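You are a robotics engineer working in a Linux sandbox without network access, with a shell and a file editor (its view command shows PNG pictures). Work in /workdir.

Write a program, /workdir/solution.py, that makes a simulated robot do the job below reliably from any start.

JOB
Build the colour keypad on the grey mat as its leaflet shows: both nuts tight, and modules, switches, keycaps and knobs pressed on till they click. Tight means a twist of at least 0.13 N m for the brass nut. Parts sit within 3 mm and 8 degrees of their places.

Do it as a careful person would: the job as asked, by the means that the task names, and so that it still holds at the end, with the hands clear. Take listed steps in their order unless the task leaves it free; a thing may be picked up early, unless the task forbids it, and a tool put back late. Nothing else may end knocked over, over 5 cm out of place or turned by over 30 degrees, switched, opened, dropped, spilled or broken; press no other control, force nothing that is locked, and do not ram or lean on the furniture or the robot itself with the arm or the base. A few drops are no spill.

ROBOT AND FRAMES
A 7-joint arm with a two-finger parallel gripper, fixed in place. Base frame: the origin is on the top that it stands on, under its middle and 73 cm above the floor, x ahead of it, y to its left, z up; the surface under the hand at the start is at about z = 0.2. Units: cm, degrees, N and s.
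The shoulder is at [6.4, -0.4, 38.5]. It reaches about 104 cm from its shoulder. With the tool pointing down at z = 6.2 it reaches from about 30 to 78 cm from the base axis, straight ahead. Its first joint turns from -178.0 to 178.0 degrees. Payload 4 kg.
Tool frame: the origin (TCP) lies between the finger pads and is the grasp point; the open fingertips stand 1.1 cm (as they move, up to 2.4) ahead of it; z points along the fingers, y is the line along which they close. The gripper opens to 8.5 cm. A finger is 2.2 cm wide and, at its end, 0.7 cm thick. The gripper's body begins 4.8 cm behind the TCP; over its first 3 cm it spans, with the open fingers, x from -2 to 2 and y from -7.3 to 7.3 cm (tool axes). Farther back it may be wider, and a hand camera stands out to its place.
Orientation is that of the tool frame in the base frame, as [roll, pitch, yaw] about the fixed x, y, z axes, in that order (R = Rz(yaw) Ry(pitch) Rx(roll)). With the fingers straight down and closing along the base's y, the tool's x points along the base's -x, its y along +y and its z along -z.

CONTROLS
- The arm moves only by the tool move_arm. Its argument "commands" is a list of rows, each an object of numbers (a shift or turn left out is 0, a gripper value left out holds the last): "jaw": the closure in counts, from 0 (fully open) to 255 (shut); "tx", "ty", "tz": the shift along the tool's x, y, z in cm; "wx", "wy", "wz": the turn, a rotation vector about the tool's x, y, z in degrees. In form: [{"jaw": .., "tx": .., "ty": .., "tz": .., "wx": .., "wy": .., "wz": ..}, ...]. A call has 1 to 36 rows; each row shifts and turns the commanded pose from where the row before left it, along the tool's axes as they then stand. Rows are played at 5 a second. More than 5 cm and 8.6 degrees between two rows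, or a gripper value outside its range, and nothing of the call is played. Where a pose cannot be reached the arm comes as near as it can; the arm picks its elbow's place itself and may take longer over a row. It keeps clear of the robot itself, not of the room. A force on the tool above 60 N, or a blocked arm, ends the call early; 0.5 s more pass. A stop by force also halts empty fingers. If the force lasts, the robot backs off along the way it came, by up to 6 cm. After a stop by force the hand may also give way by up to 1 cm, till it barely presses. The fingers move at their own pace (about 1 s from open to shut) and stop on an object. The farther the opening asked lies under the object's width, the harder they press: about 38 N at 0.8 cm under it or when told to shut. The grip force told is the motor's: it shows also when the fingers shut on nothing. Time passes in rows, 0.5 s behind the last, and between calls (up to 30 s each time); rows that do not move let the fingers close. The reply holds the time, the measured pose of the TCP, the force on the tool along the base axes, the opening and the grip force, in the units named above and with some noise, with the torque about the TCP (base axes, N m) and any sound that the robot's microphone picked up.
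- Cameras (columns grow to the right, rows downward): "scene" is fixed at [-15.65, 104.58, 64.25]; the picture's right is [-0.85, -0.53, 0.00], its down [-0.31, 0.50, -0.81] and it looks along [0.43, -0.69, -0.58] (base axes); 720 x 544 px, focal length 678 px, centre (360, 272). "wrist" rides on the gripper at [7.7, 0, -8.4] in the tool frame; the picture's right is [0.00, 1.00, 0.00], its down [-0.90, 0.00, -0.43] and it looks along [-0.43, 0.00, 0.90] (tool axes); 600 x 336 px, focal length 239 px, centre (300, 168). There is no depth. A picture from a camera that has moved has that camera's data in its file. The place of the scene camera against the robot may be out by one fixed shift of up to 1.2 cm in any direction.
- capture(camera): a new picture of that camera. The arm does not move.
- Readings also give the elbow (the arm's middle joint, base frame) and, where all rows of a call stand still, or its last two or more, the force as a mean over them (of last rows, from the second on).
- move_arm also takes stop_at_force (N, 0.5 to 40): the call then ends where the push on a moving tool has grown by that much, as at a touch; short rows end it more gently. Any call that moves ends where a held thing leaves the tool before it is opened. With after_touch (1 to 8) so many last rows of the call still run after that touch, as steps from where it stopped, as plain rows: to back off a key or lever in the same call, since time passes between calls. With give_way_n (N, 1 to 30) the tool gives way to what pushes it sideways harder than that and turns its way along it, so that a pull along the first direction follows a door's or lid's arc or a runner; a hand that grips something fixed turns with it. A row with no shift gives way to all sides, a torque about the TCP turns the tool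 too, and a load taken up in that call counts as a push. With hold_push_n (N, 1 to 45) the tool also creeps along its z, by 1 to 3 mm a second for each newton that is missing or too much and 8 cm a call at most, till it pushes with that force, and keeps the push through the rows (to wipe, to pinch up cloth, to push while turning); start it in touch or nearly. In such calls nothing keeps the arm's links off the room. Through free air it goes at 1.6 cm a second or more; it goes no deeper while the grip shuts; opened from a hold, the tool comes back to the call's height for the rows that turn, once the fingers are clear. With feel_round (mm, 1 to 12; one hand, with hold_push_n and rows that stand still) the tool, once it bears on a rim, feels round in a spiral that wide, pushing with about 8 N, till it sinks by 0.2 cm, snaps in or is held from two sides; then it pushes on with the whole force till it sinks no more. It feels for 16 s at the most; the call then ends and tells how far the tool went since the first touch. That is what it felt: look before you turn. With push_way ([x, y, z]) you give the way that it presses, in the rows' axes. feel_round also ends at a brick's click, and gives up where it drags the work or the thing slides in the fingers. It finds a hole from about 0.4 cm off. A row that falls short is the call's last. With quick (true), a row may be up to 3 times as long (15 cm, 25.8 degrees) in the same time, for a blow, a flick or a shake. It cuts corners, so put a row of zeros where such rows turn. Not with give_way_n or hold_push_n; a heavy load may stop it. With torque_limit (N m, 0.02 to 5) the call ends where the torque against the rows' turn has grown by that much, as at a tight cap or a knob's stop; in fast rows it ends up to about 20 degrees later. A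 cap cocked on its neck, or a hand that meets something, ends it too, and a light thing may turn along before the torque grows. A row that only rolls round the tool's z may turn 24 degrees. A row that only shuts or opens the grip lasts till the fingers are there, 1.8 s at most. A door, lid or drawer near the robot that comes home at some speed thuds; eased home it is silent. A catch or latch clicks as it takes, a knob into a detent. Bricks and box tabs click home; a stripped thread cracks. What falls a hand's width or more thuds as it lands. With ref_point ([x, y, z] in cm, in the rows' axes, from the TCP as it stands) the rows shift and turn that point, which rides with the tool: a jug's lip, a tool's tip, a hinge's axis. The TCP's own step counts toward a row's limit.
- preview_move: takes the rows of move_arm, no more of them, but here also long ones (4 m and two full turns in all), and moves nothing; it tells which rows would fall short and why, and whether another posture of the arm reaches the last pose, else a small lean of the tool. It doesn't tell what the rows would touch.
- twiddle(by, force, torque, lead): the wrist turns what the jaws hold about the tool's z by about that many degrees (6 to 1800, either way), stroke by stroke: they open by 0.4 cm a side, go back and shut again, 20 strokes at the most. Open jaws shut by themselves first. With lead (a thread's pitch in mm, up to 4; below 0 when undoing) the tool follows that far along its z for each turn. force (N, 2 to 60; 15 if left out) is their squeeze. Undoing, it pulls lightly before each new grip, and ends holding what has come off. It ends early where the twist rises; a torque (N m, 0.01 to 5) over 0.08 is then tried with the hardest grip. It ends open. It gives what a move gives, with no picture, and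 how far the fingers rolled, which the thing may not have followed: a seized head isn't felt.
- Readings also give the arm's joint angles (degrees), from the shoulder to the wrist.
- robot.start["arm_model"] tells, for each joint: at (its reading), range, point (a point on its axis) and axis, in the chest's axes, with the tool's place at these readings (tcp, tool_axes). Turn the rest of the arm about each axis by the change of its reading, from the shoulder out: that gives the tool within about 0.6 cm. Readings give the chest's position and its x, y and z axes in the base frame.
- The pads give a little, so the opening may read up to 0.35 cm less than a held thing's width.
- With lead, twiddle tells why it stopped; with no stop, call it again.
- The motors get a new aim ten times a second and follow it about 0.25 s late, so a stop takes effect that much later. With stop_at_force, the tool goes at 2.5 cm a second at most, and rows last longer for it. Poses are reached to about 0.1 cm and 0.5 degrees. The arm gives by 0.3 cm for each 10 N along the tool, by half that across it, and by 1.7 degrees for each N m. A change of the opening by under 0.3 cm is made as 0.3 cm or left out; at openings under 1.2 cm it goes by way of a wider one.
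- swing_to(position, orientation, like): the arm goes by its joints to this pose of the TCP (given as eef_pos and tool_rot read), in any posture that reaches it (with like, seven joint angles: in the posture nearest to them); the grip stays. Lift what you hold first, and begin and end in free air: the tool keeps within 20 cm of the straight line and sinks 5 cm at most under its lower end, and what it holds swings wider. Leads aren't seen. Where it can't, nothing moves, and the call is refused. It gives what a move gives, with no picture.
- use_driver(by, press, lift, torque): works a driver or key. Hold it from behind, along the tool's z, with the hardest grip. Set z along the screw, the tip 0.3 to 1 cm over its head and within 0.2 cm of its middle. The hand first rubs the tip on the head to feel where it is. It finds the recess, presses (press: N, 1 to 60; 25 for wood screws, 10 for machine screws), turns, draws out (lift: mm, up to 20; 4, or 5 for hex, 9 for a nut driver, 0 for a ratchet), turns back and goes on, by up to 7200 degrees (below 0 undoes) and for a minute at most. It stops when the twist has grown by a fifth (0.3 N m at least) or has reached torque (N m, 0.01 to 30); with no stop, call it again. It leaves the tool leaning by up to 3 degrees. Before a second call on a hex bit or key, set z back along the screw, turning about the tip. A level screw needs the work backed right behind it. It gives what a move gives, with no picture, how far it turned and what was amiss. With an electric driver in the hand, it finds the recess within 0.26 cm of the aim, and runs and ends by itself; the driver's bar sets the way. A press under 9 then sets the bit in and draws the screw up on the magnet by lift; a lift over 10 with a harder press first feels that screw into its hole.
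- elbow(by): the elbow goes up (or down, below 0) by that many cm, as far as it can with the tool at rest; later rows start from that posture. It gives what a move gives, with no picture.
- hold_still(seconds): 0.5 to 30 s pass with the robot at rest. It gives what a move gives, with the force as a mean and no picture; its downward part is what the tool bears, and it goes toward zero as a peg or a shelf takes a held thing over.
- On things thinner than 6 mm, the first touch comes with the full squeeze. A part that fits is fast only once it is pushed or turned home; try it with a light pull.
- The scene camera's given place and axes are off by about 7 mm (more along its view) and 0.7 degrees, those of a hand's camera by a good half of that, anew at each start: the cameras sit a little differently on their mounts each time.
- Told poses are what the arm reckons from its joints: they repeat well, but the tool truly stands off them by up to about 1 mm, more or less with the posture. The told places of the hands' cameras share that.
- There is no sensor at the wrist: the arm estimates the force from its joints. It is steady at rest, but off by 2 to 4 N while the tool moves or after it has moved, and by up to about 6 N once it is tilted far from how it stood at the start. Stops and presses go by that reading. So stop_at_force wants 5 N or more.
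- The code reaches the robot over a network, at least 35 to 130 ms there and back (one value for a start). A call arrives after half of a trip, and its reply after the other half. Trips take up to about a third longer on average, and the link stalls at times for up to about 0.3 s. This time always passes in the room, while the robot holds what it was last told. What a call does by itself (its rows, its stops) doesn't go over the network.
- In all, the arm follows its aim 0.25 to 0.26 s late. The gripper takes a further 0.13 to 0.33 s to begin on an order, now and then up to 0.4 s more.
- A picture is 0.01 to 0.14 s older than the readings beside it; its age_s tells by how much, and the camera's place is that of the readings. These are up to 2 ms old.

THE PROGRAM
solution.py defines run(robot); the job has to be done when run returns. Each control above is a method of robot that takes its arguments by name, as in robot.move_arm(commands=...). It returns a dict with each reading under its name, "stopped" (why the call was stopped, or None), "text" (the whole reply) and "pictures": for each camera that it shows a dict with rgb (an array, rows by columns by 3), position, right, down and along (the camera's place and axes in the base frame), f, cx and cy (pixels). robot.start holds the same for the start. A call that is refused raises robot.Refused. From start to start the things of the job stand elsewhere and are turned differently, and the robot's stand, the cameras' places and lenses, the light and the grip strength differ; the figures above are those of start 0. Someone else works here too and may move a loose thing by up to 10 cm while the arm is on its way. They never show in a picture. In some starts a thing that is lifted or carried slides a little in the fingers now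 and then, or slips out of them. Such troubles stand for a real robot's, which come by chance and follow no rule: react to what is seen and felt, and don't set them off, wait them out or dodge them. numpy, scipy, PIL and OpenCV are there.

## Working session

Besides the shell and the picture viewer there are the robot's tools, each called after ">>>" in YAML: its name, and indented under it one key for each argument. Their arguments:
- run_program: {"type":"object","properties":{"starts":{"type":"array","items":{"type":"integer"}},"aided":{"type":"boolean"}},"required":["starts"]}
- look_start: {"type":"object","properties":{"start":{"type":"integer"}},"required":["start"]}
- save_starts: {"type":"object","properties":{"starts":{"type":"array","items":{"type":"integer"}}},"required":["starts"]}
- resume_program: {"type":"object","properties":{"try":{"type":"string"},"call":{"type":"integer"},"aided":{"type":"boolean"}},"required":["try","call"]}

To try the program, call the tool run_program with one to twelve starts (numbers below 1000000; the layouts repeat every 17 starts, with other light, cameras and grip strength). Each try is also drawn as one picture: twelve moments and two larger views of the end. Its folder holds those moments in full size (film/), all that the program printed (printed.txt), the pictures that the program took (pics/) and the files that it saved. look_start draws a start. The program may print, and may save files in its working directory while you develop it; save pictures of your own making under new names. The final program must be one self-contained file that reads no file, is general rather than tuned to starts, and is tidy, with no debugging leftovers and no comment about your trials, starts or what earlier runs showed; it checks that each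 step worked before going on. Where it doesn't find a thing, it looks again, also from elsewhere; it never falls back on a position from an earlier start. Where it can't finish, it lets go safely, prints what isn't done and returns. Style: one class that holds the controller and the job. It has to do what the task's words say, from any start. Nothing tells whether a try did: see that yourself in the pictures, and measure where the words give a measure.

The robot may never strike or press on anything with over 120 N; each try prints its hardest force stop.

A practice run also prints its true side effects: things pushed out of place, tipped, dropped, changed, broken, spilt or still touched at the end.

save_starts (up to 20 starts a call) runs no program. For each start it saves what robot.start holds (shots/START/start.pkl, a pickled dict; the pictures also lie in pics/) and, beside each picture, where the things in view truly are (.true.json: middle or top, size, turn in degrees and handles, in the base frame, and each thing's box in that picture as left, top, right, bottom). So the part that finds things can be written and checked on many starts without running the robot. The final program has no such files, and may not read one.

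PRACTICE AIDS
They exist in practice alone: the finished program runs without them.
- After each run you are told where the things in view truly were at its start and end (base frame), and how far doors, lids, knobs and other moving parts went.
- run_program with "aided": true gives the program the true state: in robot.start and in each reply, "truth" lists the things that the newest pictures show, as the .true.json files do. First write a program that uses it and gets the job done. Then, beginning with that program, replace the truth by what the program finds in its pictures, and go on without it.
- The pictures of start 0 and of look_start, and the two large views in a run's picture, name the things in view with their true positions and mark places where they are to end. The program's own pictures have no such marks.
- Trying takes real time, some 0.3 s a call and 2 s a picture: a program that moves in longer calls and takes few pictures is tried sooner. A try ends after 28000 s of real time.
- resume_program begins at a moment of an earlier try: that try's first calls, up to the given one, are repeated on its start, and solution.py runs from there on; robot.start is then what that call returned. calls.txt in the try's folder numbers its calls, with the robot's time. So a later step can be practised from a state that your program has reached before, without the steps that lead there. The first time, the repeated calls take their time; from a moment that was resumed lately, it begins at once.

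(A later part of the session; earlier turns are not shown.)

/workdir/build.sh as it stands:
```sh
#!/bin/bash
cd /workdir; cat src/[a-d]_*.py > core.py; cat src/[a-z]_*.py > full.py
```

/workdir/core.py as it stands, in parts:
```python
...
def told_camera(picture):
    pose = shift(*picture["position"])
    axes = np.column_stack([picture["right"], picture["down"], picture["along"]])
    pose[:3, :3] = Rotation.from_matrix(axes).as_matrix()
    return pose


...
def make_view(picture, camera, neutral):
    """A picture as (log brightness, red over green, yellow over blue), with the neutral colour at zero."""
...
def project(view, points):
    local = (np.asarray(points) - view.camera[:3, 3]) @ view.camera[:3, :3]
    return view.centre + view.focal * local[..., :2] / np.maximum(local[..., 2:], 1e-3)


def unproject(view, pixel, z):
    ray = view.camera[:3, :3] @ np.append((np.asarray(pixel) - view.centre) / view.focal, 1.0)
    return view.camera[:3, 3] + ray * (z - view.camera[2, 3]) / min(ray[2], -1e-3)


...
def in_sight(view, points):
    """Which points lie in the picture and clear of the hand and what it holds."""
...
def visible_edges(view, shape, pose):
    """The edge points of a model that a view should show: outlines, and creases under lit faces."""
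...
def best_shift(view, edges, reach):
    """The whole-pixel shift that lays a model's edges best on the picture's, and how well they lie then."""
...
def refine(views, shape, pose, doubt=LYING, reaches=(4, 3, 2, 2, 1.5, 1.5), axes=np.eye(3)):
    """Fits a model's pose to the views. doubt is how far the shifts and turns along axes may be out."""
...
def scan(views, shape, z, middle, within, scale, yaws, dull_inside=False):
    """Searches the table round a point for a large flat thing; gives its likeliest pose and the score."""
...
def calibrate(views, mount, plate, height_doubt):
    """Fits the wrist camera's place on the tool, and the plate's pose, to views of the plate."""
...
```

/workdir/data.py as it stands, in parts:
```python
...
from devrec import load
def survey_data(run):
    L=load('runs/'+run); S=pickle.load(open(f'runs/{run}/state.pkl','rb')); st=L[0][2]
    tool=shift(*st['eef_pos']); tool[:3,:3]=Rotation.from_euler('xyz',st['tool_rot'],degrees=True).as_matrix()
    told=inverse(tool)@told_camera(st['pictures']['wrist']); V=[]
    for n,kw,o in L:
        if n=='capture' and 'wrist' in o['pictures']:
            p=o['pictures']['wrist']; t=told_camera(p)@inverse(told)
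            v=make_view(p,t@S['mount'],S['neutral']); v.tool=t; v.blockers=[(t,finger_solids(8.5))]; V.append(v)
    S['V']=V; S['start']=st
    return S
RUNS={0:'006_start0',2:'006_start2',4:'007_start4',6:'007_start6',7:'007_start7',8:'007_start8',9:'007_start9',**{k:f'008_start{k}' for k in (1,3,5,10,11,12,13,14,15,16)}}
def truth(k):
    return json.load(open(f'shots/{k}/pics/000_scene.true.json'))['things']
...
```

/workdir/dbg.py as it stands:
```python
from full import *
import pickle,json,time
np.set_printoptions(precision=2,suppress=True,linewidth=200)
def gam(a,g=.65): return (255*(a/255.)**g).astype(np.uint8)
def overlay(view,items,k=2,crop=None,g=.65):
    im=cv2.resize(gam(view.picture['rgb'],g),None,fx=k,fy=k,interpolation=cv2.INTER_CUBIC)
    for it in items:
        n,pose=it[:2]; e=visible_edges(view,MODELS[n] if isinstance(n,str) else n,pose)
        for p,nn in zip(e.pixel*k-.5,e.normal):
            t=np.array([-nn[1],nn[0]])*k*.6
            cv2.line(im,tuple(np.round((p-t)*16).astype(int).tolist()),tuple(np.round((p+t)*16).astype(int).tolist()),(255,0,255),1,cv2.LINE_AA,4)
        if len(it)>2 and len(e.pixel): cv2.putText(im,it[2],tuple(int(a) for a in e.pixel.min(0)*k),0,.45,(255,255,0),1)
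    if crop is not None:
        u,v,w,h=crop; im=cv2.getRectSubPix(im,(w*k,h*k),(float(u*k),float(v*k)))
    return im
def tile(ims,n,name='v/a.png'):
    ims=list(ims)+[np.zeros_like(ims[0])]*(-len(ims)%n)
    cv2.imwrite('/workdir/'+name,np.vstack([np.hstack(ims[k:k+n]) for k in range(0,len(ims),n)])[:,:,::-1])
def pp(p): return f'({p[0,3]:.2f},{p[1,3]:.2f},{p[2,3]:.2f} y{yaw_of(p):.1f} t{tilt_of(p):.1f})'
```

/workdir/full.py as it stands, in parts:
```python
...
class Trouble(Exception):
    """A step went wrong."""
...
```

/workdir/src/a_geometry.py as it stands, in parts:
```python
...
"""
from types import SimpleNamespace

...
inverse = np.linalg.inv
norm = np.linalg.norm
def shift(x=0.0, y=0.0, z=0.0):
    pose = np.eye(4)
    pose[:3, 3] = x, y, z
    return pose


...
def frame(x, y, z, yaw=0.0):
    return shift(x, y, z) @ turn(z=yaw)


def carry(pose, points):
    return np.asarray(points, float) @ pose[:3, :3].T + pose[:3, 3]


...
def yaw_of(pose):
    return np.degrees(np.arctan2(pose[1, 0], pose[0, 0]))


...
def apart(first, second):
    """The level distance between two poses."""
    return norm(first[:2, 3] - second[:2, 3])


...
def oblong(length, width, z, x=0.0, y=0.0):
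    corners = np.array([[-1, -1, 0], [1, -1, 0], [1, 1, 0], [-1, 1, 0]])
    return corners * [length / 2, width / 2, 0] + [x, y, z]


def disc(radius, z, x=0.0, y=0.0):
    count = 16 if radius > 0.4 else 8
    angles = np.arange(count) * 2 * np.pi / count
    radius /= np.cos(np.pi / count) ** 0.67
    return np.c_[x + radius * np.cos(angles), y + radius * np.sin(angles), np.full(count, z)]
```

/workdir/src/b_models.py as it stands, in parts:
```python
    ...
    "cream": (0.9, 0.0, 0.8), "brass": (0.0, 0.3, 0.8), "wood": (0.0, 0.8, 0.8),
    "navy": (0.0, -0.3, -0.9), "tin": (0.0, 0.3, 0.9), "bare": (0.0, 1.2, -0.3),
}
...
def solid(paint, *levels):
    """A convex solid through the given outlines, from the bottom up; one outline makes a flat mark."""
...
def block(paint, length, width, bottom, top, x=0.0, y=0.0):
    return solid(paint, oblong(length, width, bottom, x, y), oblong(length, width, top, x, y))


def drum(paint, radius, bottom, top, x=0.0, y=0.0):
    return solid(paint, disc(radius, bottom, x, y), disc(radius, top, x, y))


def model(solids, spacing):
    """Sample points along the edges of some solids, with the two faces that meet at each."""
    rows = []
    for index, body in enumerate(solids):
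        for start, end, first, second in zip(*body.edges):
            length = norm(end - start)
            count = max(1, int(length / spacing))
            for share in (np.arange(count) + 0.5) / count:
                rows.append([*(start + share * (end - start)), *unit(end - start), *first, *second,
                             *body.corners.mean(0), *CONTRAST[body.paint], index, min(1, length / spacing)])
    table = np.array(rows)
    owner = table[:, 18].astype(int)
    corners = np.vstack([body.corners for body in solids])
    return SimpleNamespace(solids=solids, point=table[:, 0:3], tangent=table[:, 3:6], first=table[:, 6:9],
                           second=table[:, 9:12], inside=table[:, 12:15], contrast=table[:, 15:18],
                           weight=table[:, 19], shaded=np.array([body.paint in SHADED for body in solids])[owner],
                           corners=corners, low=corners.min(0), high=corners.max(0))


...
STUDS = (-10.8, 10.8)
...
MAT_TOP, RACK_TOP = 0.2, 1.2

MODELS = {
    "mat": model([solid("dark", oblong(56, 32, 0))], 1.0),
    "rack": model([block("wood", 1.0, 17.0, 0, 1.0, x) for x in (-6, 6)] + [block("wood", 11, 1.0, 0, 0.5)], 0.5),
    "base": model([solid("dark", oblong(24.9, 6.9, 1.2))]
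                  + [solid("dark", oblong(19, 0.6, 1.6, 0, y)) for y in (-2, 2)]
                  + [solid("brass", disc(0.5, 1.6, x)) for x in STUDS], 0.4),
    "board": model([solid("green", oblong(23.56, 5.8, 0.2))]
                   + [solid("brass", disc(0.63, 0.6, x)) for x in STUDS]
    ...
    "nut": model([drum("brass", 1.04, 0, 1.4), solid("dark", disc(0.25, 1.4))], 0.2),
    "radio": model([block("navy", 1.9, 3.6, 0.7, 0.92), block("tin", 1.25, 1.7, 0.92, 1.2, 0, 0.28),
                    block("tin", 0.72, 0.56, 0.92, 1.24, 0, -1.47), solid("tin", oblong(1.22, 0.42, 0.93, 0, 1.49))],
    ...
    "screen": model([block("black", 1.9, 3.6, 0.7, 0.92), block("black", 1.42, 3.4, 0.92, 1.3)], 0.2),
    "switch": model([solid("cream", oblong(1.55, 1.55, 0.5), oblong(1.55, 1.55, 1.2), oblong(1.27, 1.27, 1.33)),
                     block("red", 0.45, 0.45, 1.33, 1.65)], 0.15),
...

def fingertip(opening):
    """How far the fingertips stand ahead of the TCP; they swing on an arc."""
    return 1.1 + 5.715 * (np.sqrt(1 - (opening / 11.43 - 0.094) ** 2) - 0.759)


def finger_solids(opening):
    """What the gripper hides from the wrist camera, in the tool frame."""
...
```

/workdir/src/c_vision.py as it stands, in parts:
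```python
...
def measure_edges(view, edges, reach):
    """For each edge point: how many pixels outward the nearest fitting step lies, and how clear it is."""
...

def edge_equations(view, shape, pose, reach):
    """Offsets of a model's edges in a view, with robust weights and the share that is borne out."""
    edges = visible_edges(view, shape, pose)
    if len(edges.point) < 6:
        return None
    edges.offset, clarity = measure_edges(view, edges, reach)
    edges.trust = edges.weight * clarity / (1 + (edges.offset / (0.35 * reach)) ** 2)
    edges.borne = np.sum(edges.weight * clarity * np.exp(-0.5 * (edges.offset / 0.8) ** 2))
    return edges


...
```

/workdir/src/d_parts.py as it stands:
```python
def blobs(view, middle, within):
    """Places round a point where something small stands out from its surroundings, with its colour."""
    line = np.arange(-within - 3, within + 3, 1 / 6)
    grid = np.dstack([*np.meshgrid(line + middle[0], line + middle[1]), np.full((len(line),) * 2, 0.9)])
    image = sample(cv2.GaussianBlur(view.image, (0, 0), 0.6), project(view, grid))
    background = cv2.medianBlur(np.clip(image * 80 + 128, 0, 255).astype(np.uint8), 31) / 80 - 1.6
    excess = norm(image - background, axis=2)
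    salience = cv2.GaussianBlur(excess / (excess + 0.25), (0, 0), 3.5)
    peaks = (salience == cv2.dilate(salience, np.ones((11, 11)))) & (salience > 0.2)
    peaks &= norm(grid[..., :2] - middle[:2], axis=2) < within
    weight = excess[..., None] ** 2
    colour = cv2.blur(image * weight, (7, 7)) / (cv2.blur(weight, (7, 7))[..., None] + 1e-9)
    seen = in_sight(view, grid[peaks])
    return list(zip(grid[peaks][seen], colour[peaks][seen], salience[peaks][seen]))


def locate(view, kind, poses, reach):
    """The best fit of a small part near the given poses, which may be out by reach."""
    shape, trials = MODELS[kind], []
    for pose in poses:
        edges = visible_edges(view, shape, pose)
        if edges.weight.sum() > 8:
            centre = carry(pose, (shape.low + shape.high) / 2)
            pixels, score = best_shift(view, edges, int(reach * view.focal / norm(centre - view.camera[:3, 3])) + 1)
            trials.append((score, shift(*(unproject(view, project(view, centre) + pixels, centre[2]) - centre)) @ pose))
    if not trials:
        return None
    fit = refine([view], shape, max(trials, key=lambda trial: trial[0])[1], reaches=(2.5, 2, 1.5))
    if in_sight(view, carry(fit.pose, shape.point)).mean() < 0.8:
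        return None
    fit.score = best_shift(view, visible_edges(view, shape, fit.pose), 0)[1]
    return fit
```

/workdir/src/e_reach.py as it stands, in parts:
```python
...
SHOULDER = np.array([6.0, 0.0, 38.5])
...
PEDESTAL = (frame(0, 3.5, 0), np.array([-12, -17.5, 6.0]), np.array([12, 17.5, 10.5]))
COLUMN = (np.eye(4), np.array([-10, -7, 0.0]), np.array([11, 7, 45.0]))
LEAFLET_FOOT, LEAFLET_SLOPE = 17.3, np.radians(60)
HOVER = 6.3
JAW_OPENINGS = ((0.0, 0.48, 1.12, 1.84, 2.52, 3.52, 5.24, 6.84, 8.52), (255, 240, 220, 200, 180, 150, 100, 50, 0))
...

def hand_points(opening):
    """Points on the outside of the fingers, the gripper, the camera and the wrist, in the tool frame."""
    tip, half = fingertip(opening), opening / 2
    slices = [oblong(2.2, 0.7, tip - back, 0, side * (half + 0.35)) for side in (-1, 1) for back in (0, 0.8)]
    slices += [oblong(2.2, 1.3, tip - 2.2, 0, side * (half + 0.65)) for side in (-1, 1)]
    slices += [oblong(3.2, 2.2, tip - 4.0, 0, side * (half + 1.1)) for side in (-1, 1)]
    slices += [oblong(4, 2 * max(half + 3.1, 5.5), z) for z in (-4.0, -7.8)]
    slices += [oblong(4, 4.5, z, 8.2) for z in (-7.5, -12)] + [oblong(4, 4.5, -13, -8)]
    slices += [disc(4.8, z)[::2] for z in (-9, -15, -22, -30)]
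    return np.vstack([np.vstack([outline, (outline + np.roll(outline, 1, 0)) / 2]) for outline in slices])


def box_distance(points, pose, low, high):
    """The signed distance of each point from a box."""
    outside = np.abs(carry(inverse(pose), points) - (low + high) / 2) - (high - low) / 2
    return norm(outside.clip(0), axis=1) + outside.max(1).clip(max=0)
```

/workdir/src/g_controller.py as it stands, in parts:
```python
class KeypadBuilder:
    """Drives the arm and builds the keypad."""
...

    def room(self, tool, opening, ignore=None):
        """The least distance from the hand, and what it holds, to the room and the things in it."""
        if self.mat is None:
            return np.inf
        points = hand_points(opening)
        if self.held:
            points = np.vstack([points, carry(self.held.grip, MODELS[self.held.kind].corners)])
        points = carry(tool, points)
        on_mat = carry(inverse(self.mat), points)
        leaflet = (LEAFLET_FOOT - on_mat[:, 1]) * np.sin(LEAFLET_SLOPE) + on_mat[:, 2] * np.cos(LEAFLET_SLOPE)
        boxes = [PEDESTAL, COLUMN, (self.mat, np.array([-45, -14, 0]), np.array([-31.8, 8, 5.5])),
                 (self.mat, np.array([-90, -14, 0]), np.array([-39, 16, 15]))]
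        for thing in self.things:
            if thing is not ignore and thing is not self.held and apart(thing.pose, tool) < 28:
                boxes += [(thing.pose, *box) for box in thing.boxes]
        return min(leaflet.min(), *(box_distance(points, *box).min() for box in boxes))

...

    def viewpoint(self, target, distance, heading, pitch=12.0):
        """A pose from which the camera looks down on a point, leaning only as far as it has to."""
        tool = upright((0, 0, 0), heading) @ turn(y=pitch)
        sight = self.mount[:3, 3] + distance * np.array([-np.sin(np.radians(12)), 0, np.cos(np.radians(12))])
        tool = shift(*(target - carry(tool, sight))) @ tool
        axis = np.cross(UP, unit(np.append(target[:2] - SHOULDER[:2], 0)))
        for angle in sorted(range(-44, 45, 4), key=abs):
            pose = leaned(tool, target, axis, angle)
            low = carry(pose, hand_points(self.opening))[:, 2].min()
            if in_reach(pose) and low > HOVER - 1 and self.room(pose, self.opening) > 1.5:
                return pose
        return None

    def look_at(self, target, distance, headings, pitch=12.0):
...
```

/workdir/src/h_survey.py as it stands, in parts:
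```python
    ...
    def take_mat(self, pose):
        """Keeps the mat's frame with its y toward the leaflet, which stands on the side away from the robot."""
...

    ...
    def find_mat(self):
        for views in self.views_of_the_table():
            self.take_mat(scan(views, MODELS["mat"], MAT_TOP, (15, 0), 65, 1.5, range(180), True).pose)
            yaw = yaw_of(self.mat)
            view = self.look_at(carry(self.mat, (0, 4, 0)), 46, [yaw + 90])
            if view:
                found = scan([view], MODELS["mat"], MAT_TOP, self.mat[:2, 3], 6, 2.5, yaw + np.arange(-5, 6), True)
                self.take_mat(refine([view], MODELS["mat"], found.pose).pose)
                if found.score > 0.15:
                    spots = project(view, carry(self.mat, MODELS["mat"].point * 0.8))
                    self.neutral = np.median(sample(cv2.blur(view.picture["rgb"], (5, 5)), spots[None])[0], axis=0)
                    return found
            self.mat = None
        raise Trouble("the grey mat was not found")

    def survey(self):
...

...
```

```bash
cd /workdir && python - <<'E'
s=open('src/b_models.py').read()
a=s.index('    "rack": model('); b=s.index('    "board": model(')
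s=s[:a]+'''    "rack": model([block("wood", 1.0, 16.0, 0, 1.0, x) for x in (-6.5, 6.5)] + [block("wood", 12, 1.0, 0, 0.6)], 0.5),
    "base": model([block("dark", 24.95, 6.95, 0.35, 1.0), solid("light", oblong(24.7, 6.7, 1.0))]
                  + [block("dark", 19, 0.6, 1.0, 1.6, 0, y) for y in (-2, 2)]
                  + [solid("brass", disc(0.55, 1.45, x)) for x in STUDS], 0.4),
'''+s[b:]
s=s.replace('''def fingertip(''','''def part(count, period, width, grip, bulk, hue=None):
    return SimpleNamespace(count=count, period=period, width=width, grip=grip, bulk=bulk, hue=hue,
                           boxes=[(body.corners.min(0), body.corners.max(0)) for body in bulk])


# For each kind of part: how many there are, the turn after which it looks the same, its width between the
# fingers, the height of the fingertips over its bottom when it is held, the room that it takes, and its colour.
CAP_HUES = {"red": (0.93, 0.52), "green": (-0.67, 0.22), "blue": (-0.22, -0.71),
            "yellow": (0.18, 0.8), "white": (0.03, 0.05), "purple": (0.4, -0.35)}
PARTS = {
    "rack": part(1, 180, None, None, MODELS["rack"].solids),
    "base": part(1, 180, 7.0, 0.2, [block("dark", 25, 7, 0, 1.6)] + [block("dark", 1, 1, 0, 3.3, x) for x in STUDS]),
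    "board": part(1, 360, 5.8, 0.05, [block("dark", 23.6, 5.8, 0, 0.6), block("dark", 5, 3.2, 0, 1.05, -5.8),
                                      block("dark", 0.6, 3.7, 0, 2.3, 7.9)]),
    "plate": part(1, 360, 5.8, -0.25, [block("dark", 23.6, 5.8, 0, 0.3)]),
    "keypad": part(1, 360, 7.0, 0.2, [block("dark", 25, 7, 0, 2.5), block("dark", 23.7, 5, 0, 4.6)]),
    "nut": part(2, 15, 2.1, 0.35, [block("dark", 1.9, 1.9, 0, 1.4)], (0.3, 0.7)),
    "radio": part(1, 360, 3.6, 0.55, [block("dark", 1.9, 3.6, 0, 1.3)], (-0.08, -0.28)),
    "screen": part(1, 180, 3.6, 0.55, [block("dark", 1.9, 3.6, 0, 1.3)], (0.03, 0.03)),
    "switch": part(6, 90, 1.55, 0.65, [block("dark", 1.55, 1.55, 0, 1.65)], (0.2, 0.2)),
    "knob": part(2, 15, 1.76, 0.45, [block("dark", 1.6, 1.6, 0, 1.62)], (0.02, 0.02)),
    **{colour: part(1, 90, 1.8, 0.15, [block("dark", 1.8, 1.8, 0, 1.2)], hue) for colour, hue in CAP_HUES.items()},
}
SMALL = [kind for kind, entry in PARTS.items() if entry.hue]


def fingertip(''')
open('src/b_models.py','w').write(s)

s=open('src/e_reach.py').read()
a=s.index('def hand_points'); b=s.index('def box_distance')
s=s[:a]+'''def strung(outlines, count):
    """Points strung evenly along the sides of some outlines."""
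    return np.vstack([outline + share * (np.roll(outline, 1, 0) - outline)
                      for outline in outlines for share in np.arange(count) / count])


@cache
def hand_points(opening):
    """Points on the outside of the fingers, the gripper, the camera and the wrist, in the tool frame."""
    tip, half = fingertip(opening), opening / 2
    fingers = [oblong(2.2, thick, tip - back, 0, side * (half + thick / 2))
               for side in (-1, 1) for back, thick in ((0, 0.7), (0.8, 0.75), (2.2, 1.3))]
    body = [oblong(3.2, 2.2, tip - 4.0, 0, side * (half + 1.1)) for side in (-1, 1)]
    body += [oblong(4, 2 * max(half + 3.1, 5.5), z) for z in (-4.0, -7.8)]
    body += [oblong(4, 4.5, z, 8.2) for z in (-7.5, -12)] + [oblong(4, 4.5, -13, -8)]
    body += [disc(4.8, z)[::2] for z in (-9, -15, -22, -30)]
    return np.vstack([strung(fingers, 5), strung(body, 2)])


@cache
def bulk_points(kind):
    """Points on the outside of a part, in its own frame."""
    outlines = [outline for body in PARTS[kind].bulk for outline in np.split(body.corners, 2)]
    return strung(outlines, 5 if kind in SMALL else 30)


'''+s[b:]
open('src/e_reach.py','w').write(s)
s=open('src/a_geometry.py').read()
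s=s.replace("from types import","from functools import cache\nfrom types import")
open('src/a_geometry.py','w').write(s)

s=open('src/g_controller.py').read()
a=s.index('    def room('); b=s.index('    def viewpoint')
s=s[:a]+'''    def clearance(self, points, ignore=()):
        """The least distance from some points to the room and the things in it."""
        if self.mat is None:
            return np.inf
        on_mat = carry(inverse(self.mat), points)
        leaflet = (LEAFLET_FOOT - on_mat[:, 1]) * np.sin(LEAFLET_SLOPE) + on_mat[:, 2] * np.cos(LEAFLET_SLOPE)
        boxes = [PEDESTAL, COLUMN] + [(self.mat, *box) for box in OTHER_KIT]
        low, high = points.min(0) - 4, points.max(0) + 4
        for thing in self.things:
            near = thing.kind not in SMALL or np.all((low < thing.pose[:3, 3]) & (thing.pose[:3, 3] < high))
            if near and not any(thing is other for other in ignore):
                boxes += [(thing.pose, *box) for box in PARTS[thing.kind].boxes]
        return min(leaflet.min(), *(box_distance(points, *box).min() for box in boxes))

    def room(self, tool, opening, ignore=()):
        """The clearance of the hand and what it holds."""
        points = hand_points(round(opening, 1))
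        if self.held:
            points = np.vstack([points, carry(self.held.grip, bulk_points(self.held.kind))])
        return self.clearance(carry(tool, points), ignore)

    def floor_at(self, point):
        return MAT_TOP if np.all(np.abs(carry(inverse(self.mat), point)[:2]) < MAT_HALF) else 0.0

    # ---- looking

    def look(self):
        picture = self.robot.capture(camera="wrist")["pictures"]["wrist"]
        tool = told_camera(picture) @ inverse(self.told_mount)
        view = make_view(picture, tool @ self.mount, self.neutral)
        view.tool = tool
        view.blockers = [(tool, finger_solids(self.state["grip_width"]))]
        return view

    def behind(self, view, things):
        """The view with what some things hide left out."""
        return SimpleNamespace(**{**vars(view), "blockers": view.blockers + [
            (thing.pose, PARTS[thing.kind].bulk) for thing in things]})

'''+s[b:]
s=s.replace("hand_points(self.opening))[:, 2]","hand_points(round(self.opening, 1)))[:, 2]")
open('src/g_controller.py','w').write(s)
s=open('src/e_reach.py').read()
s=s.replace("HOVER = 6.3","""MAT_HALF = np.array([28.0, 16.0])
OTHER_KIT = ((np.array([-45, -14, 0]), np.array([-31.8, 8, 5.5])), (np.array([-90, -14, 0]), np.array([-39, 16, 15])))
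HOVER = 6.3""")
open('src/e_reach.py','w').write(s)

s=open('src/h_survey.py').read()
s=s[:s.index('    def survey')].replace("                    return found\n","                    return\n")
s+='''    def survey(self, rows=(-18, -3.5, 11), columns=(-22, 0, 22)):
        heading, views = yaw_of(self.mat) + 90, []
        for index, across in enumerate(rows):
            for along in columns[::(-1) ** index]:
                views.append(self.look_at(carry(self.mat, (along, across, 0)), 23, [heading, heading + 180]))
        return [view for view in views if view]

    def search(self, views, kind, middle, within, heights):
        """The likeliest pose of a large part that lies at one of some heights, or None."""
        found = max((scan(views, MODELS[kind], z, middle, within, 3.5, range(0, PARTS[kind].period, 2))
                     for z in heights), key=lambda entry: entry.score)
        return refine(views, MODELS[kind], found.pose).pose if found.score > LEAST_SCORE[kind] else None

    def calibrate_camera(self, plate):
        """Finds how the wrist camera sits, from views of the plate; gives the plate's pose."""
        radial = np.degrees(np.arctan2(plate[1, 3], plate[0, 3] - SHOULDER[0]))
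        views = [self.look_at(carry(plate, (along, 0, 0.3)), 18.5, [radial + heading], pitch)
                 for along, heading, pitch in ((-4, -100, 0), (-4, 0, 20), (4, 0, -12), (4, 100, 0))]
        views = [view for view in views if view]
        if len(views) < 3:
            return None
        rough = calibrate(views, self.told_mount, plate, 1.0)
        level = RACK_TOP if rough.plate[2, 3] > 0.7 else MAT_TOP
        fit = calibrate(views, rough.mount, shift(z=level - rough.plate[2, 3]) @ rough.plate, 1e-3)
        if fit.support < 0.4:
            return None
        self.mount = fit.mount
        return fit.plate

    def take_stock(self):
        self.find_mat()
        for _ in range(3):
            views = self.survey()
            plate = self.search(views, "plate", self.mat[:2, 3], 36, [RACK_TOP])
            if plate is not None and (plate := self.calibrate_camera(plate)) is not None:
                break
        else:
            raise Trouble("the plate was not found")
        for view in views:
            view.camera = view.tool @ self.mount
        self.take_mat(refine(views, MODELS["mat"], self.mat, reaches=(12, 10, 8, 6, 4, 3, 2)).pose)
        self.things = [SimpleNamespace(kind="plate", pose=plate)]
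        for kind, heights in (("board", [RACK_TOP, MAT_TOP]), ("base", [MAT_TOP]), ("rack", [MAT_TOP])):
            middle, within = (self.mat[:2, 3], 11) if kind == "rack" else (self.mat[:2, 3], 38)
            pose = self.search([self.behind(view, self.things) for view in views], kind, middle, within, heights)
            if pose is not None:
                self.things.append(SimpleNamespace(kind=kind, pose=pose))
        for view in views:
            self.note_parts(view, unproject(view, view.centre - (0, 40), 0), 24)

    def on_our_side(self, point):
        """Whether a point lies where this kit's parts can: not under the robot, the leaflet or the other kit."""
        along, across, _ = carry(inverse(self.mat), point)
        other_kit = along < -31 and across > -17
        return not other_kit and across < LEAFLET_FOOT and norm(point[:2]) > 13 and abs(along) < 45 and across > -36

    def note_parts(self, view, middle, within):
        """Adds what a view shows of small parts round a point to the evidence for each of them."""
        view = self.behind(view, [thing for thing in self.things if thing.kind not in SMALL])
        view.blockers.append((np.eye(4), ROBOT_SOLIDS))
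        marks = [mark for mark in blobs(view, middle, within + 1.5) if self.on_our_side(mark.point)]
        fits = []
        for mark in marks:
            for kind in SMALL:
                if norm(mark.colour[1:] - PARTS[kind].hue) < 0.38:
                    poses = [frame(*mark.point[:2], self.floor_at(mark.point), yaw)
                             for yaw in range(0, PARTS[kind].period, 10 if PARTS[kind].period > 15 else 15)]
                    fit = locate(view, kind, poses, PARTS[kind].width / 2.4)
                    if fit and fit.score > 0.3:
                        fits.append(SimpleNamespace(kind=kind, pose=fit.pose, score=fit.score, merit=0.0))
        fits.sort(key=lambda fit: -fit.score)
        kept = []
        for thing in self.things:
            if thing.kind in SMALL:
                same = [fit for fit in fits if fit.kind == thing.kind and apart(fit.pose, thing.pose) < 1.2]
                fits = [fit for fit in fits if not any(fit is other for other in same)]
                if same:
                    thing.merit += same[0].score - DOUBTFUL
                    thing.pose, thing.score = same[0].pose, same[0].score
                elif norm(thing.pose[:2, 3] - middle[:2]) < within and in_sight(
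                        view, carry(thing.pose, oblong(2, 2, 0.9))).all():
                    if all(norm(mark.point[:2] - thing.pose[:2, 3]) > 1.7 for mark in marks):
                        continue
                    thing.merit, thing.score = thing.merit - 0.2, 0.0
            if thing.kind not in SMALL or thing.merit > 0:
                kept.append(thing)
        for fit in fits:
            if fit.score > DOUBTFUL and not any(
                    fit.kind == thing.kind and apart(fit.pose, thing.pose) < 1.2 for thing in kept):
                fit.merit = fit.score - DOUBTFUL
                kept.append(fit)
        self.things = kept

'''
open('src/h_survey.py','w').write(s)
s=open('src/d_parts.py').read()
s=s.replace("(salience > 0.2)","(salience > 0.25)").replace("    return list(zip(grid[peaks][seen], colour[peaks][seen], salience[peaks][seen]))","    return [SimpleNamespace(point=point, colour=tint) for point, tint in zip(grid[peaks][seen], colour[peaks][seen])]")
s='''LEAST_SCORE = {"plate": 0.4, "board": 0.4, "base": 0.15, "rack": 0.06}
DOUBTFUL = 0.4


'''+s
open('src/d_parts.py','w').write(s)
s=open('src/e_reach.py').read()
s=s.replace("LEAFLET_FOOT, LEAFLET_SLOPE =","ROBOT_SOLIDS = [block(\"dark\", 24, 35, 6, 10.5, 0, 3.5), drum(\"dark\", 12, 0, 6), drum(\"dark\", 9, 10, 45)]\nLEAFLET_FOOT, LEAFLET_SLOPE =")
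open('src/e_reach.py','w').write(s)
E
./build.sh; cat > t_stock.py <<'E'
from data import *
import sys
class Fake:
    def __init__(s,st): s.start=st
for k in map(int,sys.argv[1:]):
    S=survey_data(RUNS[k]); V=S['V'][1:10]; b=KeypadBuilder(Fake(S['start'])); b.mat=S['mat']; b.mount=S['mount']; T=truth(k)
    b.things=[SimpleNamespace(kind='plate',pose=S['plate'])]; out=[]
    for kind, heights in (("board", [RACK_TOP, MAT_TOP]), ("base", [MAT_TOP]), ("rack", [MAT_TOP])):
        W=[b.behind(v,b.things) for v in V]
        f=max((scan(W,MODELS[kind],z,b.mat[:2,3],11 if kind=='rack' else 38,3.5,range(0,PARTS[kind].period,2)) for z in heights),key=lambda e:e.score)
        r=refine(W,MODELS[kind],f.pose); b.things.append(SimpleNamespace(kind=kind,pose=r.pose))
        out.append(f"{kind} {f.score:.2f} {r.support:.2f} "+(pp(inverse(b.mat)@r.pose) if kind=='rack' else f"{norm(r.pose[:2,3]-T[kind=='board']['centre'][:2]):.1f}"))
    pickle.dump(b.things,open(f'runs/{RUNS[k]}/large.pkl','wb'))
    for v in V: b.note_parts(v,unproject(v,v.centre-(0,40),0),24)
    print(k,' | '.join(out))
    print('   ',' '.join(kind+':'+','.join(f'{t.merit*10:.0f}' for t in sorted((t for t in b.things if t.kind==kind),key=lambda t:-t.merit)) for kind in SMALL))
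E
export OMP_NUM_THREADS=1 OPENBLAS_NUM_THREADS=1; (python t_stock.py 0 1 2 3 4 5 6 7 8 >o1 & python t_stock.py 9 10 11 12 13 14 15 16 >o2; wait); cat o1 o2
```

```text
0 board 0.62 0.56 0.1 | base 0.34 0.54 1.5 | rack 0.30 0.55 (0.02,5.53,0.00 y179.9 t0.0)
    nut:14,10,2 radio:0 screen:4,0,0 switch:11,11,10,7,6,6,6 knob:19,12 red:7 green:5 blue:14 yellow:5,4,3 white:4 purple:14
1 board 0.64 0.62 0.2 | base 0.37 0.74 0.2 | rack 0.21 0.29 (-0.50,0.06,0.00 y180.0 t0.0)
    nut:15,10 radio: screen:4,0 switch:13,10,7,5,5,4,3 knob:20,14 red:6 green:14 blue:7 yellow:7,4 white:3,1,0 purple:5
2 board 0.59 0.53 0.1 | base 0.34 0.45 0.0 | rack 0.41 0.55 (-0.56,5.53,0.00 y-180.0 t0.0)
    nut:13,5 radio:1 screen:4,1,0 switch:13,6,5,5,4,3 knob:15,12,0 red:5 green:6 blue:7 yellow:14,7 white:4,1,1,0 purple:6
3 board 0.65 0.56 0.1 | base 0.25 0.55 0.1 | rack 0.32 0.63 (-0.55,5.53,0.00 y179.9 t0.0)
    nut:13,5,3 radio: screen:2,0 switch:13,12,7,6,5,3,0 knob:14,5 red:2 green:12 blue:11 yellow:15,6,1 white:4,1,1,0,0,0 purple:6
4 board 0.69 0.58 0.2 | base 0.36 0.57 0.4 | rack 0.29 0.65 (-0.55,5.49,0.00 y-180.0 t0.0)
    nut:9,7,2 radio: screen:3 switch:13,12,10,9,7,5,1 knob:8,4 red:14 green:8 blue:12 yellow:13,5,2 white:5,2,1 purple:6
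5 board 0.66 0.57 0.2 | base 0.34 0.71 0.2 | rack 0.32 0.67 (-0.54,5.53,0.00 y-179.9 t0.0)
    nut:9,6,3 radio: screen:6,1,0 switch:13,12,11,8,5,3 knob:14,9 red:6 green:6 blue:14 yellow:8,4,3 white:4,1,0 purple:6
6 board 0.64 0.57 0.3 | base 0.30 0.68 0.3 | rack 0.30 0.61 (-0.45,5.50,-0.00 y180.0 t0.0)
    nut:13,8,3 radio:2 screen:4,0 switch:12,12,7,6,5,4,4 knob:18,10 red:10 green:15 blue:7 yellow:8,4,3 white:5,1,0,0 purple:5
7 board 0.65 0.46 0.0 | base 0.33 0.43 0.1 | rack 0.28 0.42 (0.65,5.50,0.00 y-179.7 t0.0)
    nut:7,5,4 radio:1 screen:10,0 switch:13,11,10,7,5,5,3 knob:16,10 red:5 green:5 blue:9 yellow:11,2,1 white:4,1,0 purple:11
8 board 0.65 0.54 0.2 | base 0.34 0.57 0.2 | rack 0.30 0.58 (0.58,5.50,0.00 y-0.1 t0.0)
    nut:13,12,2 radio:1 screen:3,0 switch:14,12,7,7,7,6,3,1 knob:8,4 red:2 green:5 blue:13 yellow:10,7,5 white:5,1,1,1,0,0,0 purple:13
9 board 0.66 0.61 0.1 | base 0.37 0.72 0.1 | rack 0.22 0.65 (-0.55,5.50,0.00 y179.9 t0.0)
    nut:14,3,2 radio:1 screen:8 switch:9,8,7,6,6,4,4 knob:16,4 red:6 green:13 blue:11 yellow:11,6,1 white:6,2 purple:6
10 board 0.64 0.58 0.2 | base 0.38 0.67 0.2 | rack 0.46 0.62 (-0.51,5.54,0.00 y179.9 t0.0)
    nut:17,8,3 radio:1 screen:4,0,0 switch:13,13,11,10,7,6,6 knob:17,14,0,0 red:6 green:13 blue:13 yellow:7,7,3 white:5,1,1,1,0 purple:9
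11 board 0.64 0.52 0.2 | base 0.36 0.53 0.2 | rack 0.30 0.69 (-0.58,5.54,0.00 y-0.1 t0.0)
    nut:5,5,3 radio:0 screen:1,0 switch:11,11,10,8,6,5,5 knob:11,10 red:4 green:4 blue:4 yellow:7,3,1 white:6,2,1,1,0,0,0 purple:4
12 board 0.64 0.52 0.3 | base 0.37 0.55 0.3 | rack 0.32 0.56 (-0.52,5.53,0.00 y-179.8 t0.0)
    nut:7,5,3 radio:2 screen:4,0,0,0 switch:12,12,6,6,6,6,3,1 knob:13,13 red:12 green:5 blue:8 yellow:6,3,2 white:2,2,2,2,1,0 purple:5
13 board 0.68 0.54 0.2 | base 0.38 0.53 0.7 | rack 0.32 0.63 (-0.59,5.51,0.00 y180.0 t0.0)
    nut:14,10,3 radio: screen:3 switch:12,11,7,7,6,4,4,2 knob:11,6 red:13 green:6 blue:11 yellow:7,5,5 white:4,4,0,0 purple:7
14 board 0.64 0.63 0.1 | base 0.25 0.61 0.1 | rack 0.25 0.32 (-0.53,5.20,0.00 y177.3 t0.0)
    nut:10,7,3 radio:5 screen:1 switch:12,9,7,6,6,6,4 knob:15,6 red:6 green:12 blue:6 yellow:16,4,3 white:1,1 purple:9
15 board 0.66 0.58 0.1 | base 0.26 0.50 0.1 | rack 0.31 0.69 (0.56,5.53,0.00 y180.0 t0.0)
    nut:7,5,3 radio:2 screen:9,2,1,1 switch:12,11,6,6,6,3,3 knob:10,8 red:6 green:5 blue:12 yellow:7,3,3 white:6,1,0,0,0,0 purple:5
16 board 0.66 0.62 0.1 | base 0.36 0.59 0.7 | rack 0.31 0.66 (-0.55,5.51,0.00 y179.9 t0.0)
    nut:12,6,4 radio:0 screen:5,0,0 switch:13,7,7,7,6,6,4,2 knob:8,6,0 red:8 green:10 blue:14 yellow:7,6,3 white:3,3,2,2,1,1 purple:11
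```

```bash
cd /workdir && cat > t_radio.py <<'E'
from data import *
ims=[]
for k in (3,6,12,14,16):
    S=survey_data(RUNS[k]); V=S['V'][1:]; T=truth(k)
    for kind,t in (('radio',T[5]),('screen',T[6])):
        p=frame(*t['centre'][:2],.2,t['yaw']); B=[v for v in V if in_sight(v,carry(p,MODELS[kind].corners)).all()]
        B.sort(key=lambda v:norm(v.camera[:3,3]-p[:3,3])); B=B[:4]
        r=refine(B,MODELS[kind],p); 
        for v in (B*3)[:4 if kind=='radio' else 2]:
            sc=best_shift(v,visible_edges(v,MODELS[kind],r.pose),0)[1]
            im=overlay(v,[(kind,r.pose)],5,(*project(v,carry(r.pose,(0,0,.8))),62,56),.55); cv2.putText(im,f'{sc:.2f}',(3,15),0,.5,(255,255,0),1); ims.append(im)
tile(ims,6)
E
python t_radio.py
```

```text
(no output)
```

View /workdir/v/a.png

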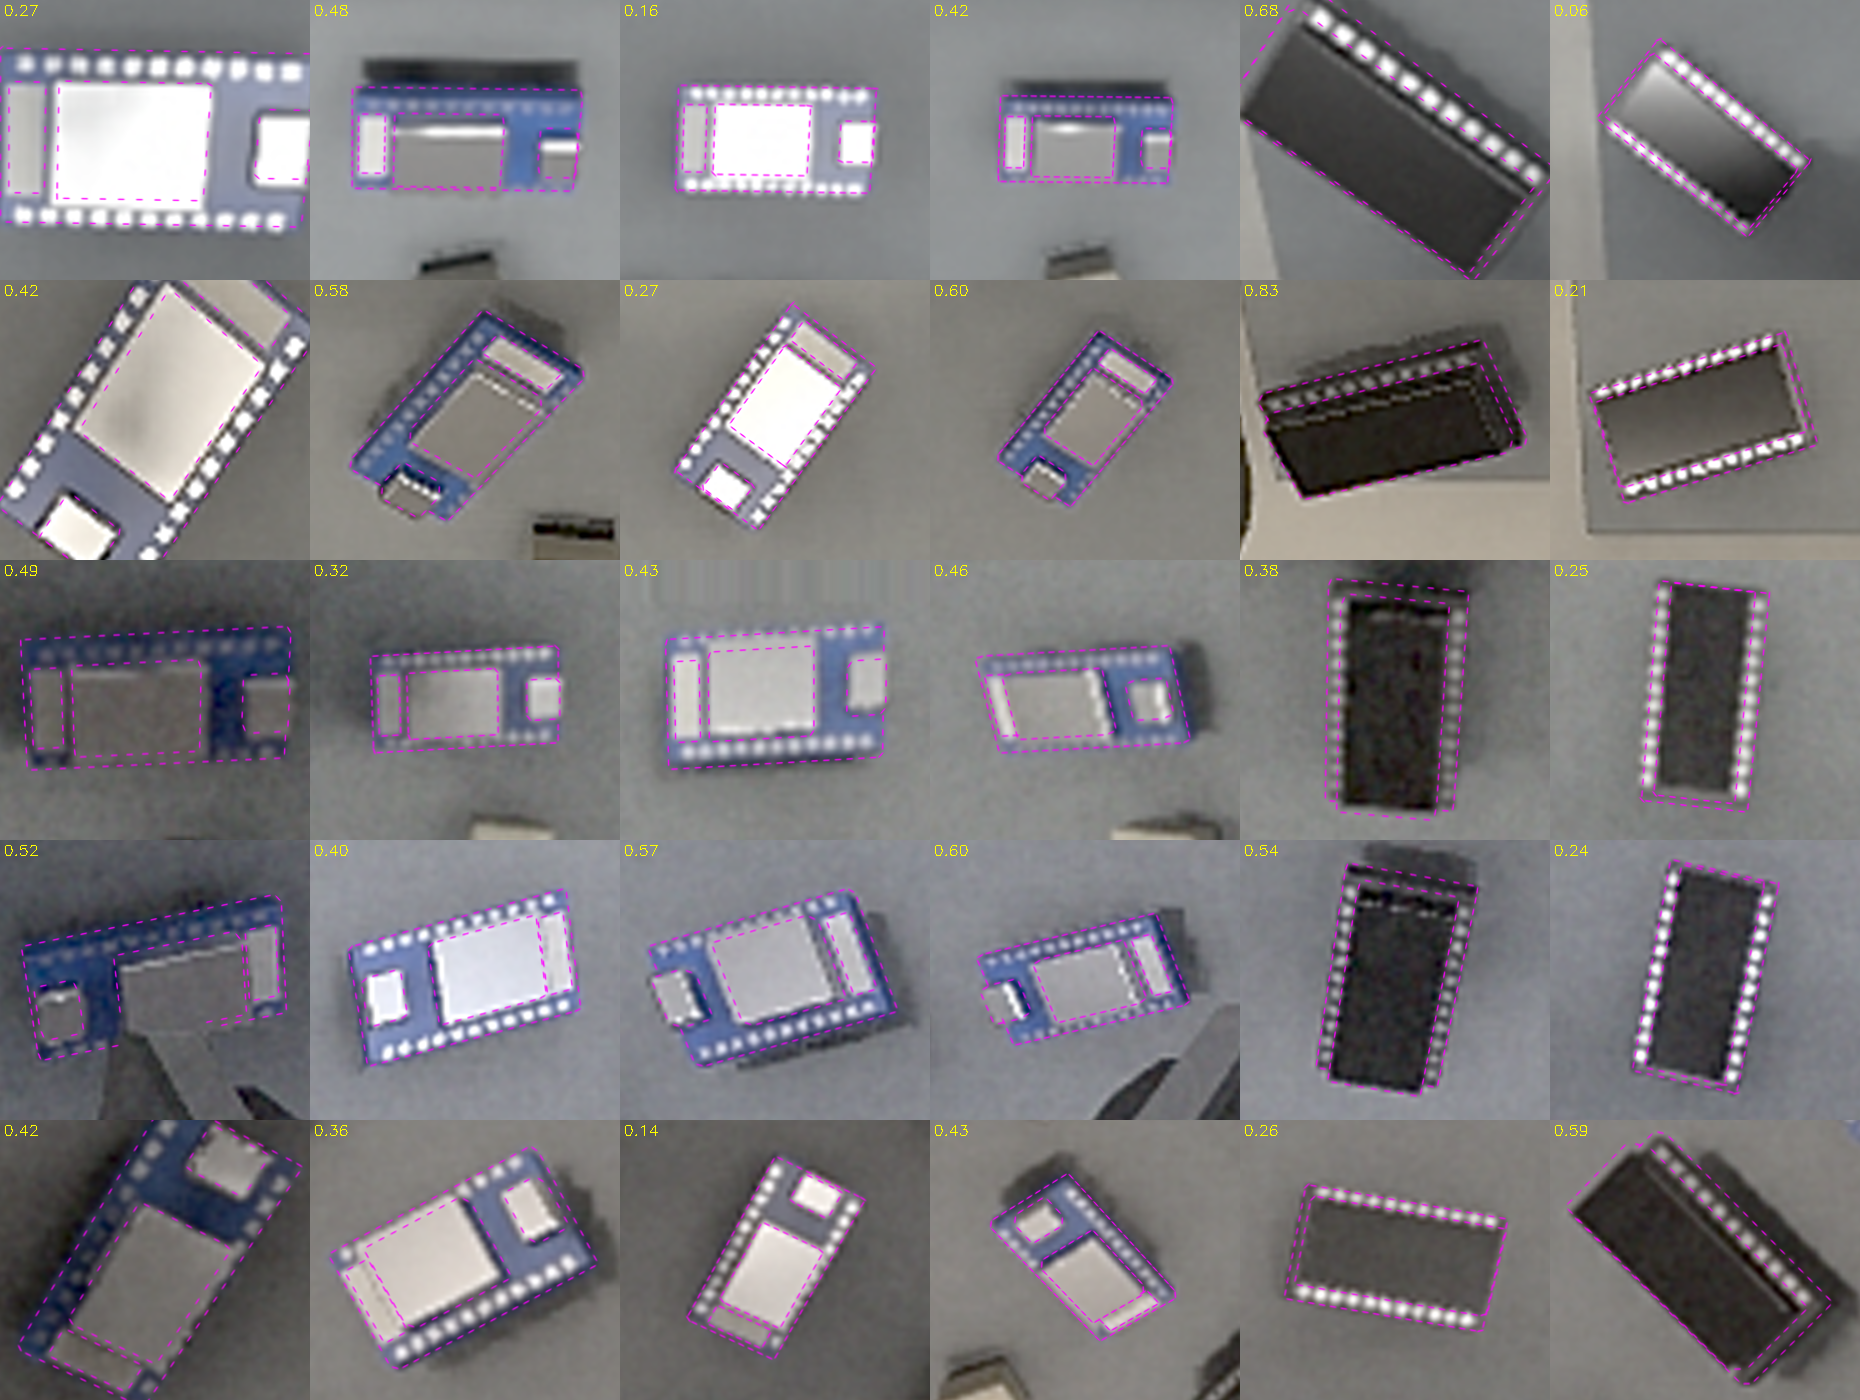

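```bash
cd /workdir
python - <<'E'
s=open('src/b_models.py').read()
a=s.index('    "radio": model('); b=s.index('    "switch": model(')
s=s[:a]+'''    "radio": model([block("navy", 1.9, 3.6, 0.7, 0.92), *radio_fittings("tin"), PLUG], 0.2,
                   glinting=model([*PIN_ROWS, *radio_fittings("light")], 0.2)),
    "screen": model([block("black", 1.9, 3.6, 0.7, 0.92), GLASS, PLUG], 0.2, glinting=model([*PIN_ROWS, GLASS], 0.2)),
'''+s[b:]
s=s.replace('''MODELS = {
''','''PIN_ROWS = [solid("light", oblong(0.22, 3.25, 0.93, x)) for x in (-0.8, 0.8)]
PLUG = block("dark", 1.15, 2.75, 0, 0.7)
GLASS = block("black", 1.42, 3.4, 0.92, 1.3)


def radio_fittings(paint):
    """The radio's shield, its socket at the front and its aerial at the back."""
    return [block(paint, 1.25, 1.7, 0.92, 1.2, 0, 0.28), block(paint, 0.72, 0.56, 0.92, 1.24, 0, -1.47),
            solid(paint, oblong(1.22, 0.42, 0.93, 0, 1.49))]


MODELS = {
''')
s=s.replace('''def model(solids, spacing):
    """Sample points along the edges of some solids, with the two faces that meet at each."""''','''def model(solids, spacing, glinting=None):
    """Sample points along the edges of some solids, with the two faces that meet at each.

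    glinting is a second model, for a part that looks different where it mirrors the light.
    """''')
s=s.replace("corners=corners, low=corners.min(0), high=corners.max(0))","corners=corners, low=corners.min(0), high=corners.max(0), glinting=glinting)")
s=s.replace('"navy": (0.0, -0.3, -0.9), "tin": (0.0, 0.3, 0.9)','"navy": (-0.25, -0.3, -0.9), "tin": (0.3, 0.3, 0.9)')
s=s.replace('''

def part(count''','''OUTLINES = {**MODELS, "base": model([solid("dark", oblong(24.95, 6.95, 1.0))] + MODELS["base"].solids[2:], 0.4)}


def part(count''')
open('src/b_models.py','w').write(s)

s=open('src/c_vision.py').read()
s=s.replace('''def edge_equations(view, shape, pose, reach):
    """Offsets of a model's edges in a view, with robust weights and the share that is borne out."""
    edges = visible_edges(view, shape, pose)
    if len(edges.point) < 6:
        return None
    edges.offset, clarity = measure_edges(view, edges, reach)
    edges.trust = edges.weight * clarity / (1 + (edges.offset / (0.35 * reach)) ** 2)
    edges.borne = np.sum(edges.weight * clarity * np.exp(-0.5 * (edges.offset / 0.8) ** 2))
    return edges
''','''def looks_of(view, shape, pose):
    """The visible edges of each look that a model has."""
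    looks = [visible_edges(view, look, pose) for look in (shape, shape.glinting) if look]
    return [edges for edges in looks if len(edges.point) >= 6]


def likeness(view, shape, pose):
    """How well a view agrees with a model at a pose, from -1 to 1."""
    return max((best_shift(view, edges, 0)[1] for edges in looks_of(view, shape, pose)), default=0.0)


def edge_equations(view, shape, pose, reach):
    """Offsets of a model's edges in a view, with robust weights and the share that is borne out."""
    looks = looks_of(view, shape, pose)
    if not looks:
        return None
    edges = looks[0] if len(looks) == 1 else max(looks, key=lambda look: best_shift(view, look, 1)[1])
    edges.offset, clarity = measure_edges(view, edges, reach)
    edges.trust = edges.weight * clarity / (1 + (edges.offset / (0.35 * reach)) ** 2)
    edges.borne = np.sum(edges.weight * clarity * np.exp(-0.5 * (edges.offset / 0.8) ** 2))
    return edges
''')
open('src/c_vision.py','w').write(s)

s=open('src/d_parts.py').read()
a=s.index('def locate')
s=s[:a]+'''def locate(view, kind, poses, reach):
    """The best fit of a small part near the given poses, which may be out by reach."""
    shape, trials = MODELS[kind], []
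    for pose in poses:
        centre = carry(pose, (shape.low + shape.high) / 2)
        for edges in looks_of(view, shape, pose):
            pixels, score = best_shift(view, edges, int(reach * view.focal / norm(centre - view.camera[:3, 3])) + 1)
            trials.append((score, shift(*(unproject(view, project(view, centre) + pixels, centre[2]) - centre)) @ pose))
    if not trials:
        return None
    pose = refine([view], shape, max(trials, key=lambda trial: trial[0])[1], reaches=(2.5, 2, 1.5)).pose
    if in_sight(view, carry(pose, shape.point)).mean() < 0.8:
        return None
    return SimpleNamespace(kind=kind, pose=pose, score=likeness(view, shape, pose))


'''
open('src/d_parts.py','w').write(s)

s=open('src/h_survey.py').read()
s=s.replace("scan(views, MODELS[kind], z,","scan(views, OUTLINES[kind], z,")
s=s.replace('''                    if fit and fit.score > 0.3:
                        fits.append(SimpleNamespace(kind=kind, pose=fit.pose, score=fit.score, merit=0.0))
        fits.sort(key=lambda fit: -fit.score)
''','''                    if fit and fit.score > 0.3:
                        fits.append(fit)
        fits.sort(key=lambda fit: -fit.score)
        for fit in fits:
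            rivals = [other.score for other in fits if other.kind != fit.kind and apart(other.pose, fit.pose) < 1.7]
            fit.merit = fit.score - max([DOUBTFUL + 0.08] + rivals) + 0.08
''')
s=s.replace("thing.merit += same[0].score - DOUBTFUL","thing.merit += same[0].merit")
s=s.replace('''            if fit.score > DOUBTFUL and not any(
                    fit.kind == thing.kind and apart(fit.pose, thing.pose) < 1.2 for thing in kept):
                fit.merit = fit.score - DOUBTFUL
                kept.append(fit)''','''            if fit.merit > 0 and not any(
                    fit.kind == thing.kind and apart(fit.pose, thing.pose) < 1.2 for thing in kept):
                kept.append(fit)''')
open('src/h_survey.py','w').write(s)
s=open('t_stock.py').read()
s=s.replace("scan(W,MODELS[kind],z,b.mat[:2,3],11 if kind=='rack' else 38,3.5,range(0,PARTS[kind].period,2))","scan(W,OUTLINES[kind],z,carry(b.mat,(0,5.5,0)) if kind=='rack' else b.mat[:2,3],3 if kind=='rack' else 38,3.5,range(0,PARTS[kind].period,2))")
open('t_stock.py','w').write(s)
E
./build.sh; python t_radio.py; export OMP_NUM_THREADS=1 OPENBLAS_NUM_THREADS=1; (python t_stock.py 0 1 2 3 4 5 6 7 8 >o1 & python t_stock.py 9 10 11 12 13 14 15 16 >o2; wait); cat o1 o2
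```

```text
Traceback (most recent call last):
  File "/workdir/t_stock.py", line 10, in <module>
    f=max((scan(W,OUTLINES[kind],z,carry(b.mat,(0,5.5,0)) if kind=='rack' else b.mat[:2,3],3 if kind=='rack' else 38,3.5,range(0,PARTS[kind].period,2)) for z in heights),key=lambda e:e.score)
  File "/workdir/t_stock.py", line 10, in <genexpr>
    f=max((scan(W,OUTLINES[kind],z,carry(b.mat,(0,5.5,0)) if kind=='rack' else b.mat[:2,3],3 if kind=='rack' else 38,3.5,range(0,PARTS[kind].period,2)) for z in heights),key=lambda e:e.score)
           ~~~~^^^^^^^^^^^^^^^^^^^^^^^^^^^^^^^^^^^^^^^^^^^^^^^^^^^^^^^^^^^^^^^^^^^^^^^^^^^^^^^^^^^^^^^^^^^^^^^^^^^^^^^^^^^^^^^^^^^^^^^^^^^^^^^^^^^^^^^^
  File "/workdir/full.py", line 412, in scan
    pixels_per_cell = view.focal / norm(view.camera[:3, 3] - [*middle, z]) / scale
                                        ~~~~~~~~~~~~~~~~~~~^~~~~~~~~~~~~~
ValueError: operands could not be broadcast together with shapes (3,) (4,) 
Traceback (most recent call last):
  File "/workdir/t_stock.py", line 10, in <module>
    f=max((scan(W,OUTLINES[kind],z,carry(b.mat,(0,5.5,0)) if kind=='rack' else b.mat[:2,3],3 if kind=='rack' else 38,3.5,range(0,PARTS[kind].period,2)) for z in heights),key=lambda e:e.score)
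  File "/workdir/t_stock.py", line 10, in <genexpr>
    f=max((scan(W,OUTLINES[kind],z,carry(b.mat,(0,5.5,0)) if kind=='rack' else b.mat[:2,3],3 if kind=='rack' else 38,3.5,range(0,PARTS[kind].period,2)) for z in heights),key=lambda e:e.score)
           ~~~~^^^^^^^^^^^^^^^^^^^^^^^^^^^^^^^^^^^^^^^^^^^^^^^^^^^^^^^^^^^^^^^^^^^^^^^^^^^^^^^^^^^^^^^^^^^^^^^^^^^^^^^^^^^^^^^^^^^^^^^^^^^^^^^^^^^^^^^^
  File "/workdir/full.py", line 412, in scan
    pixels_per_cell = view.focal / norm(view.camera[:3, 3] - [*middle, z]) / scale
                                        ~~~~~~~~~~~~~~~~~~~^~~~~~~~~~~~~~
ValueError: operands could not be broadcast together with shapes (3,) (4,) 
```

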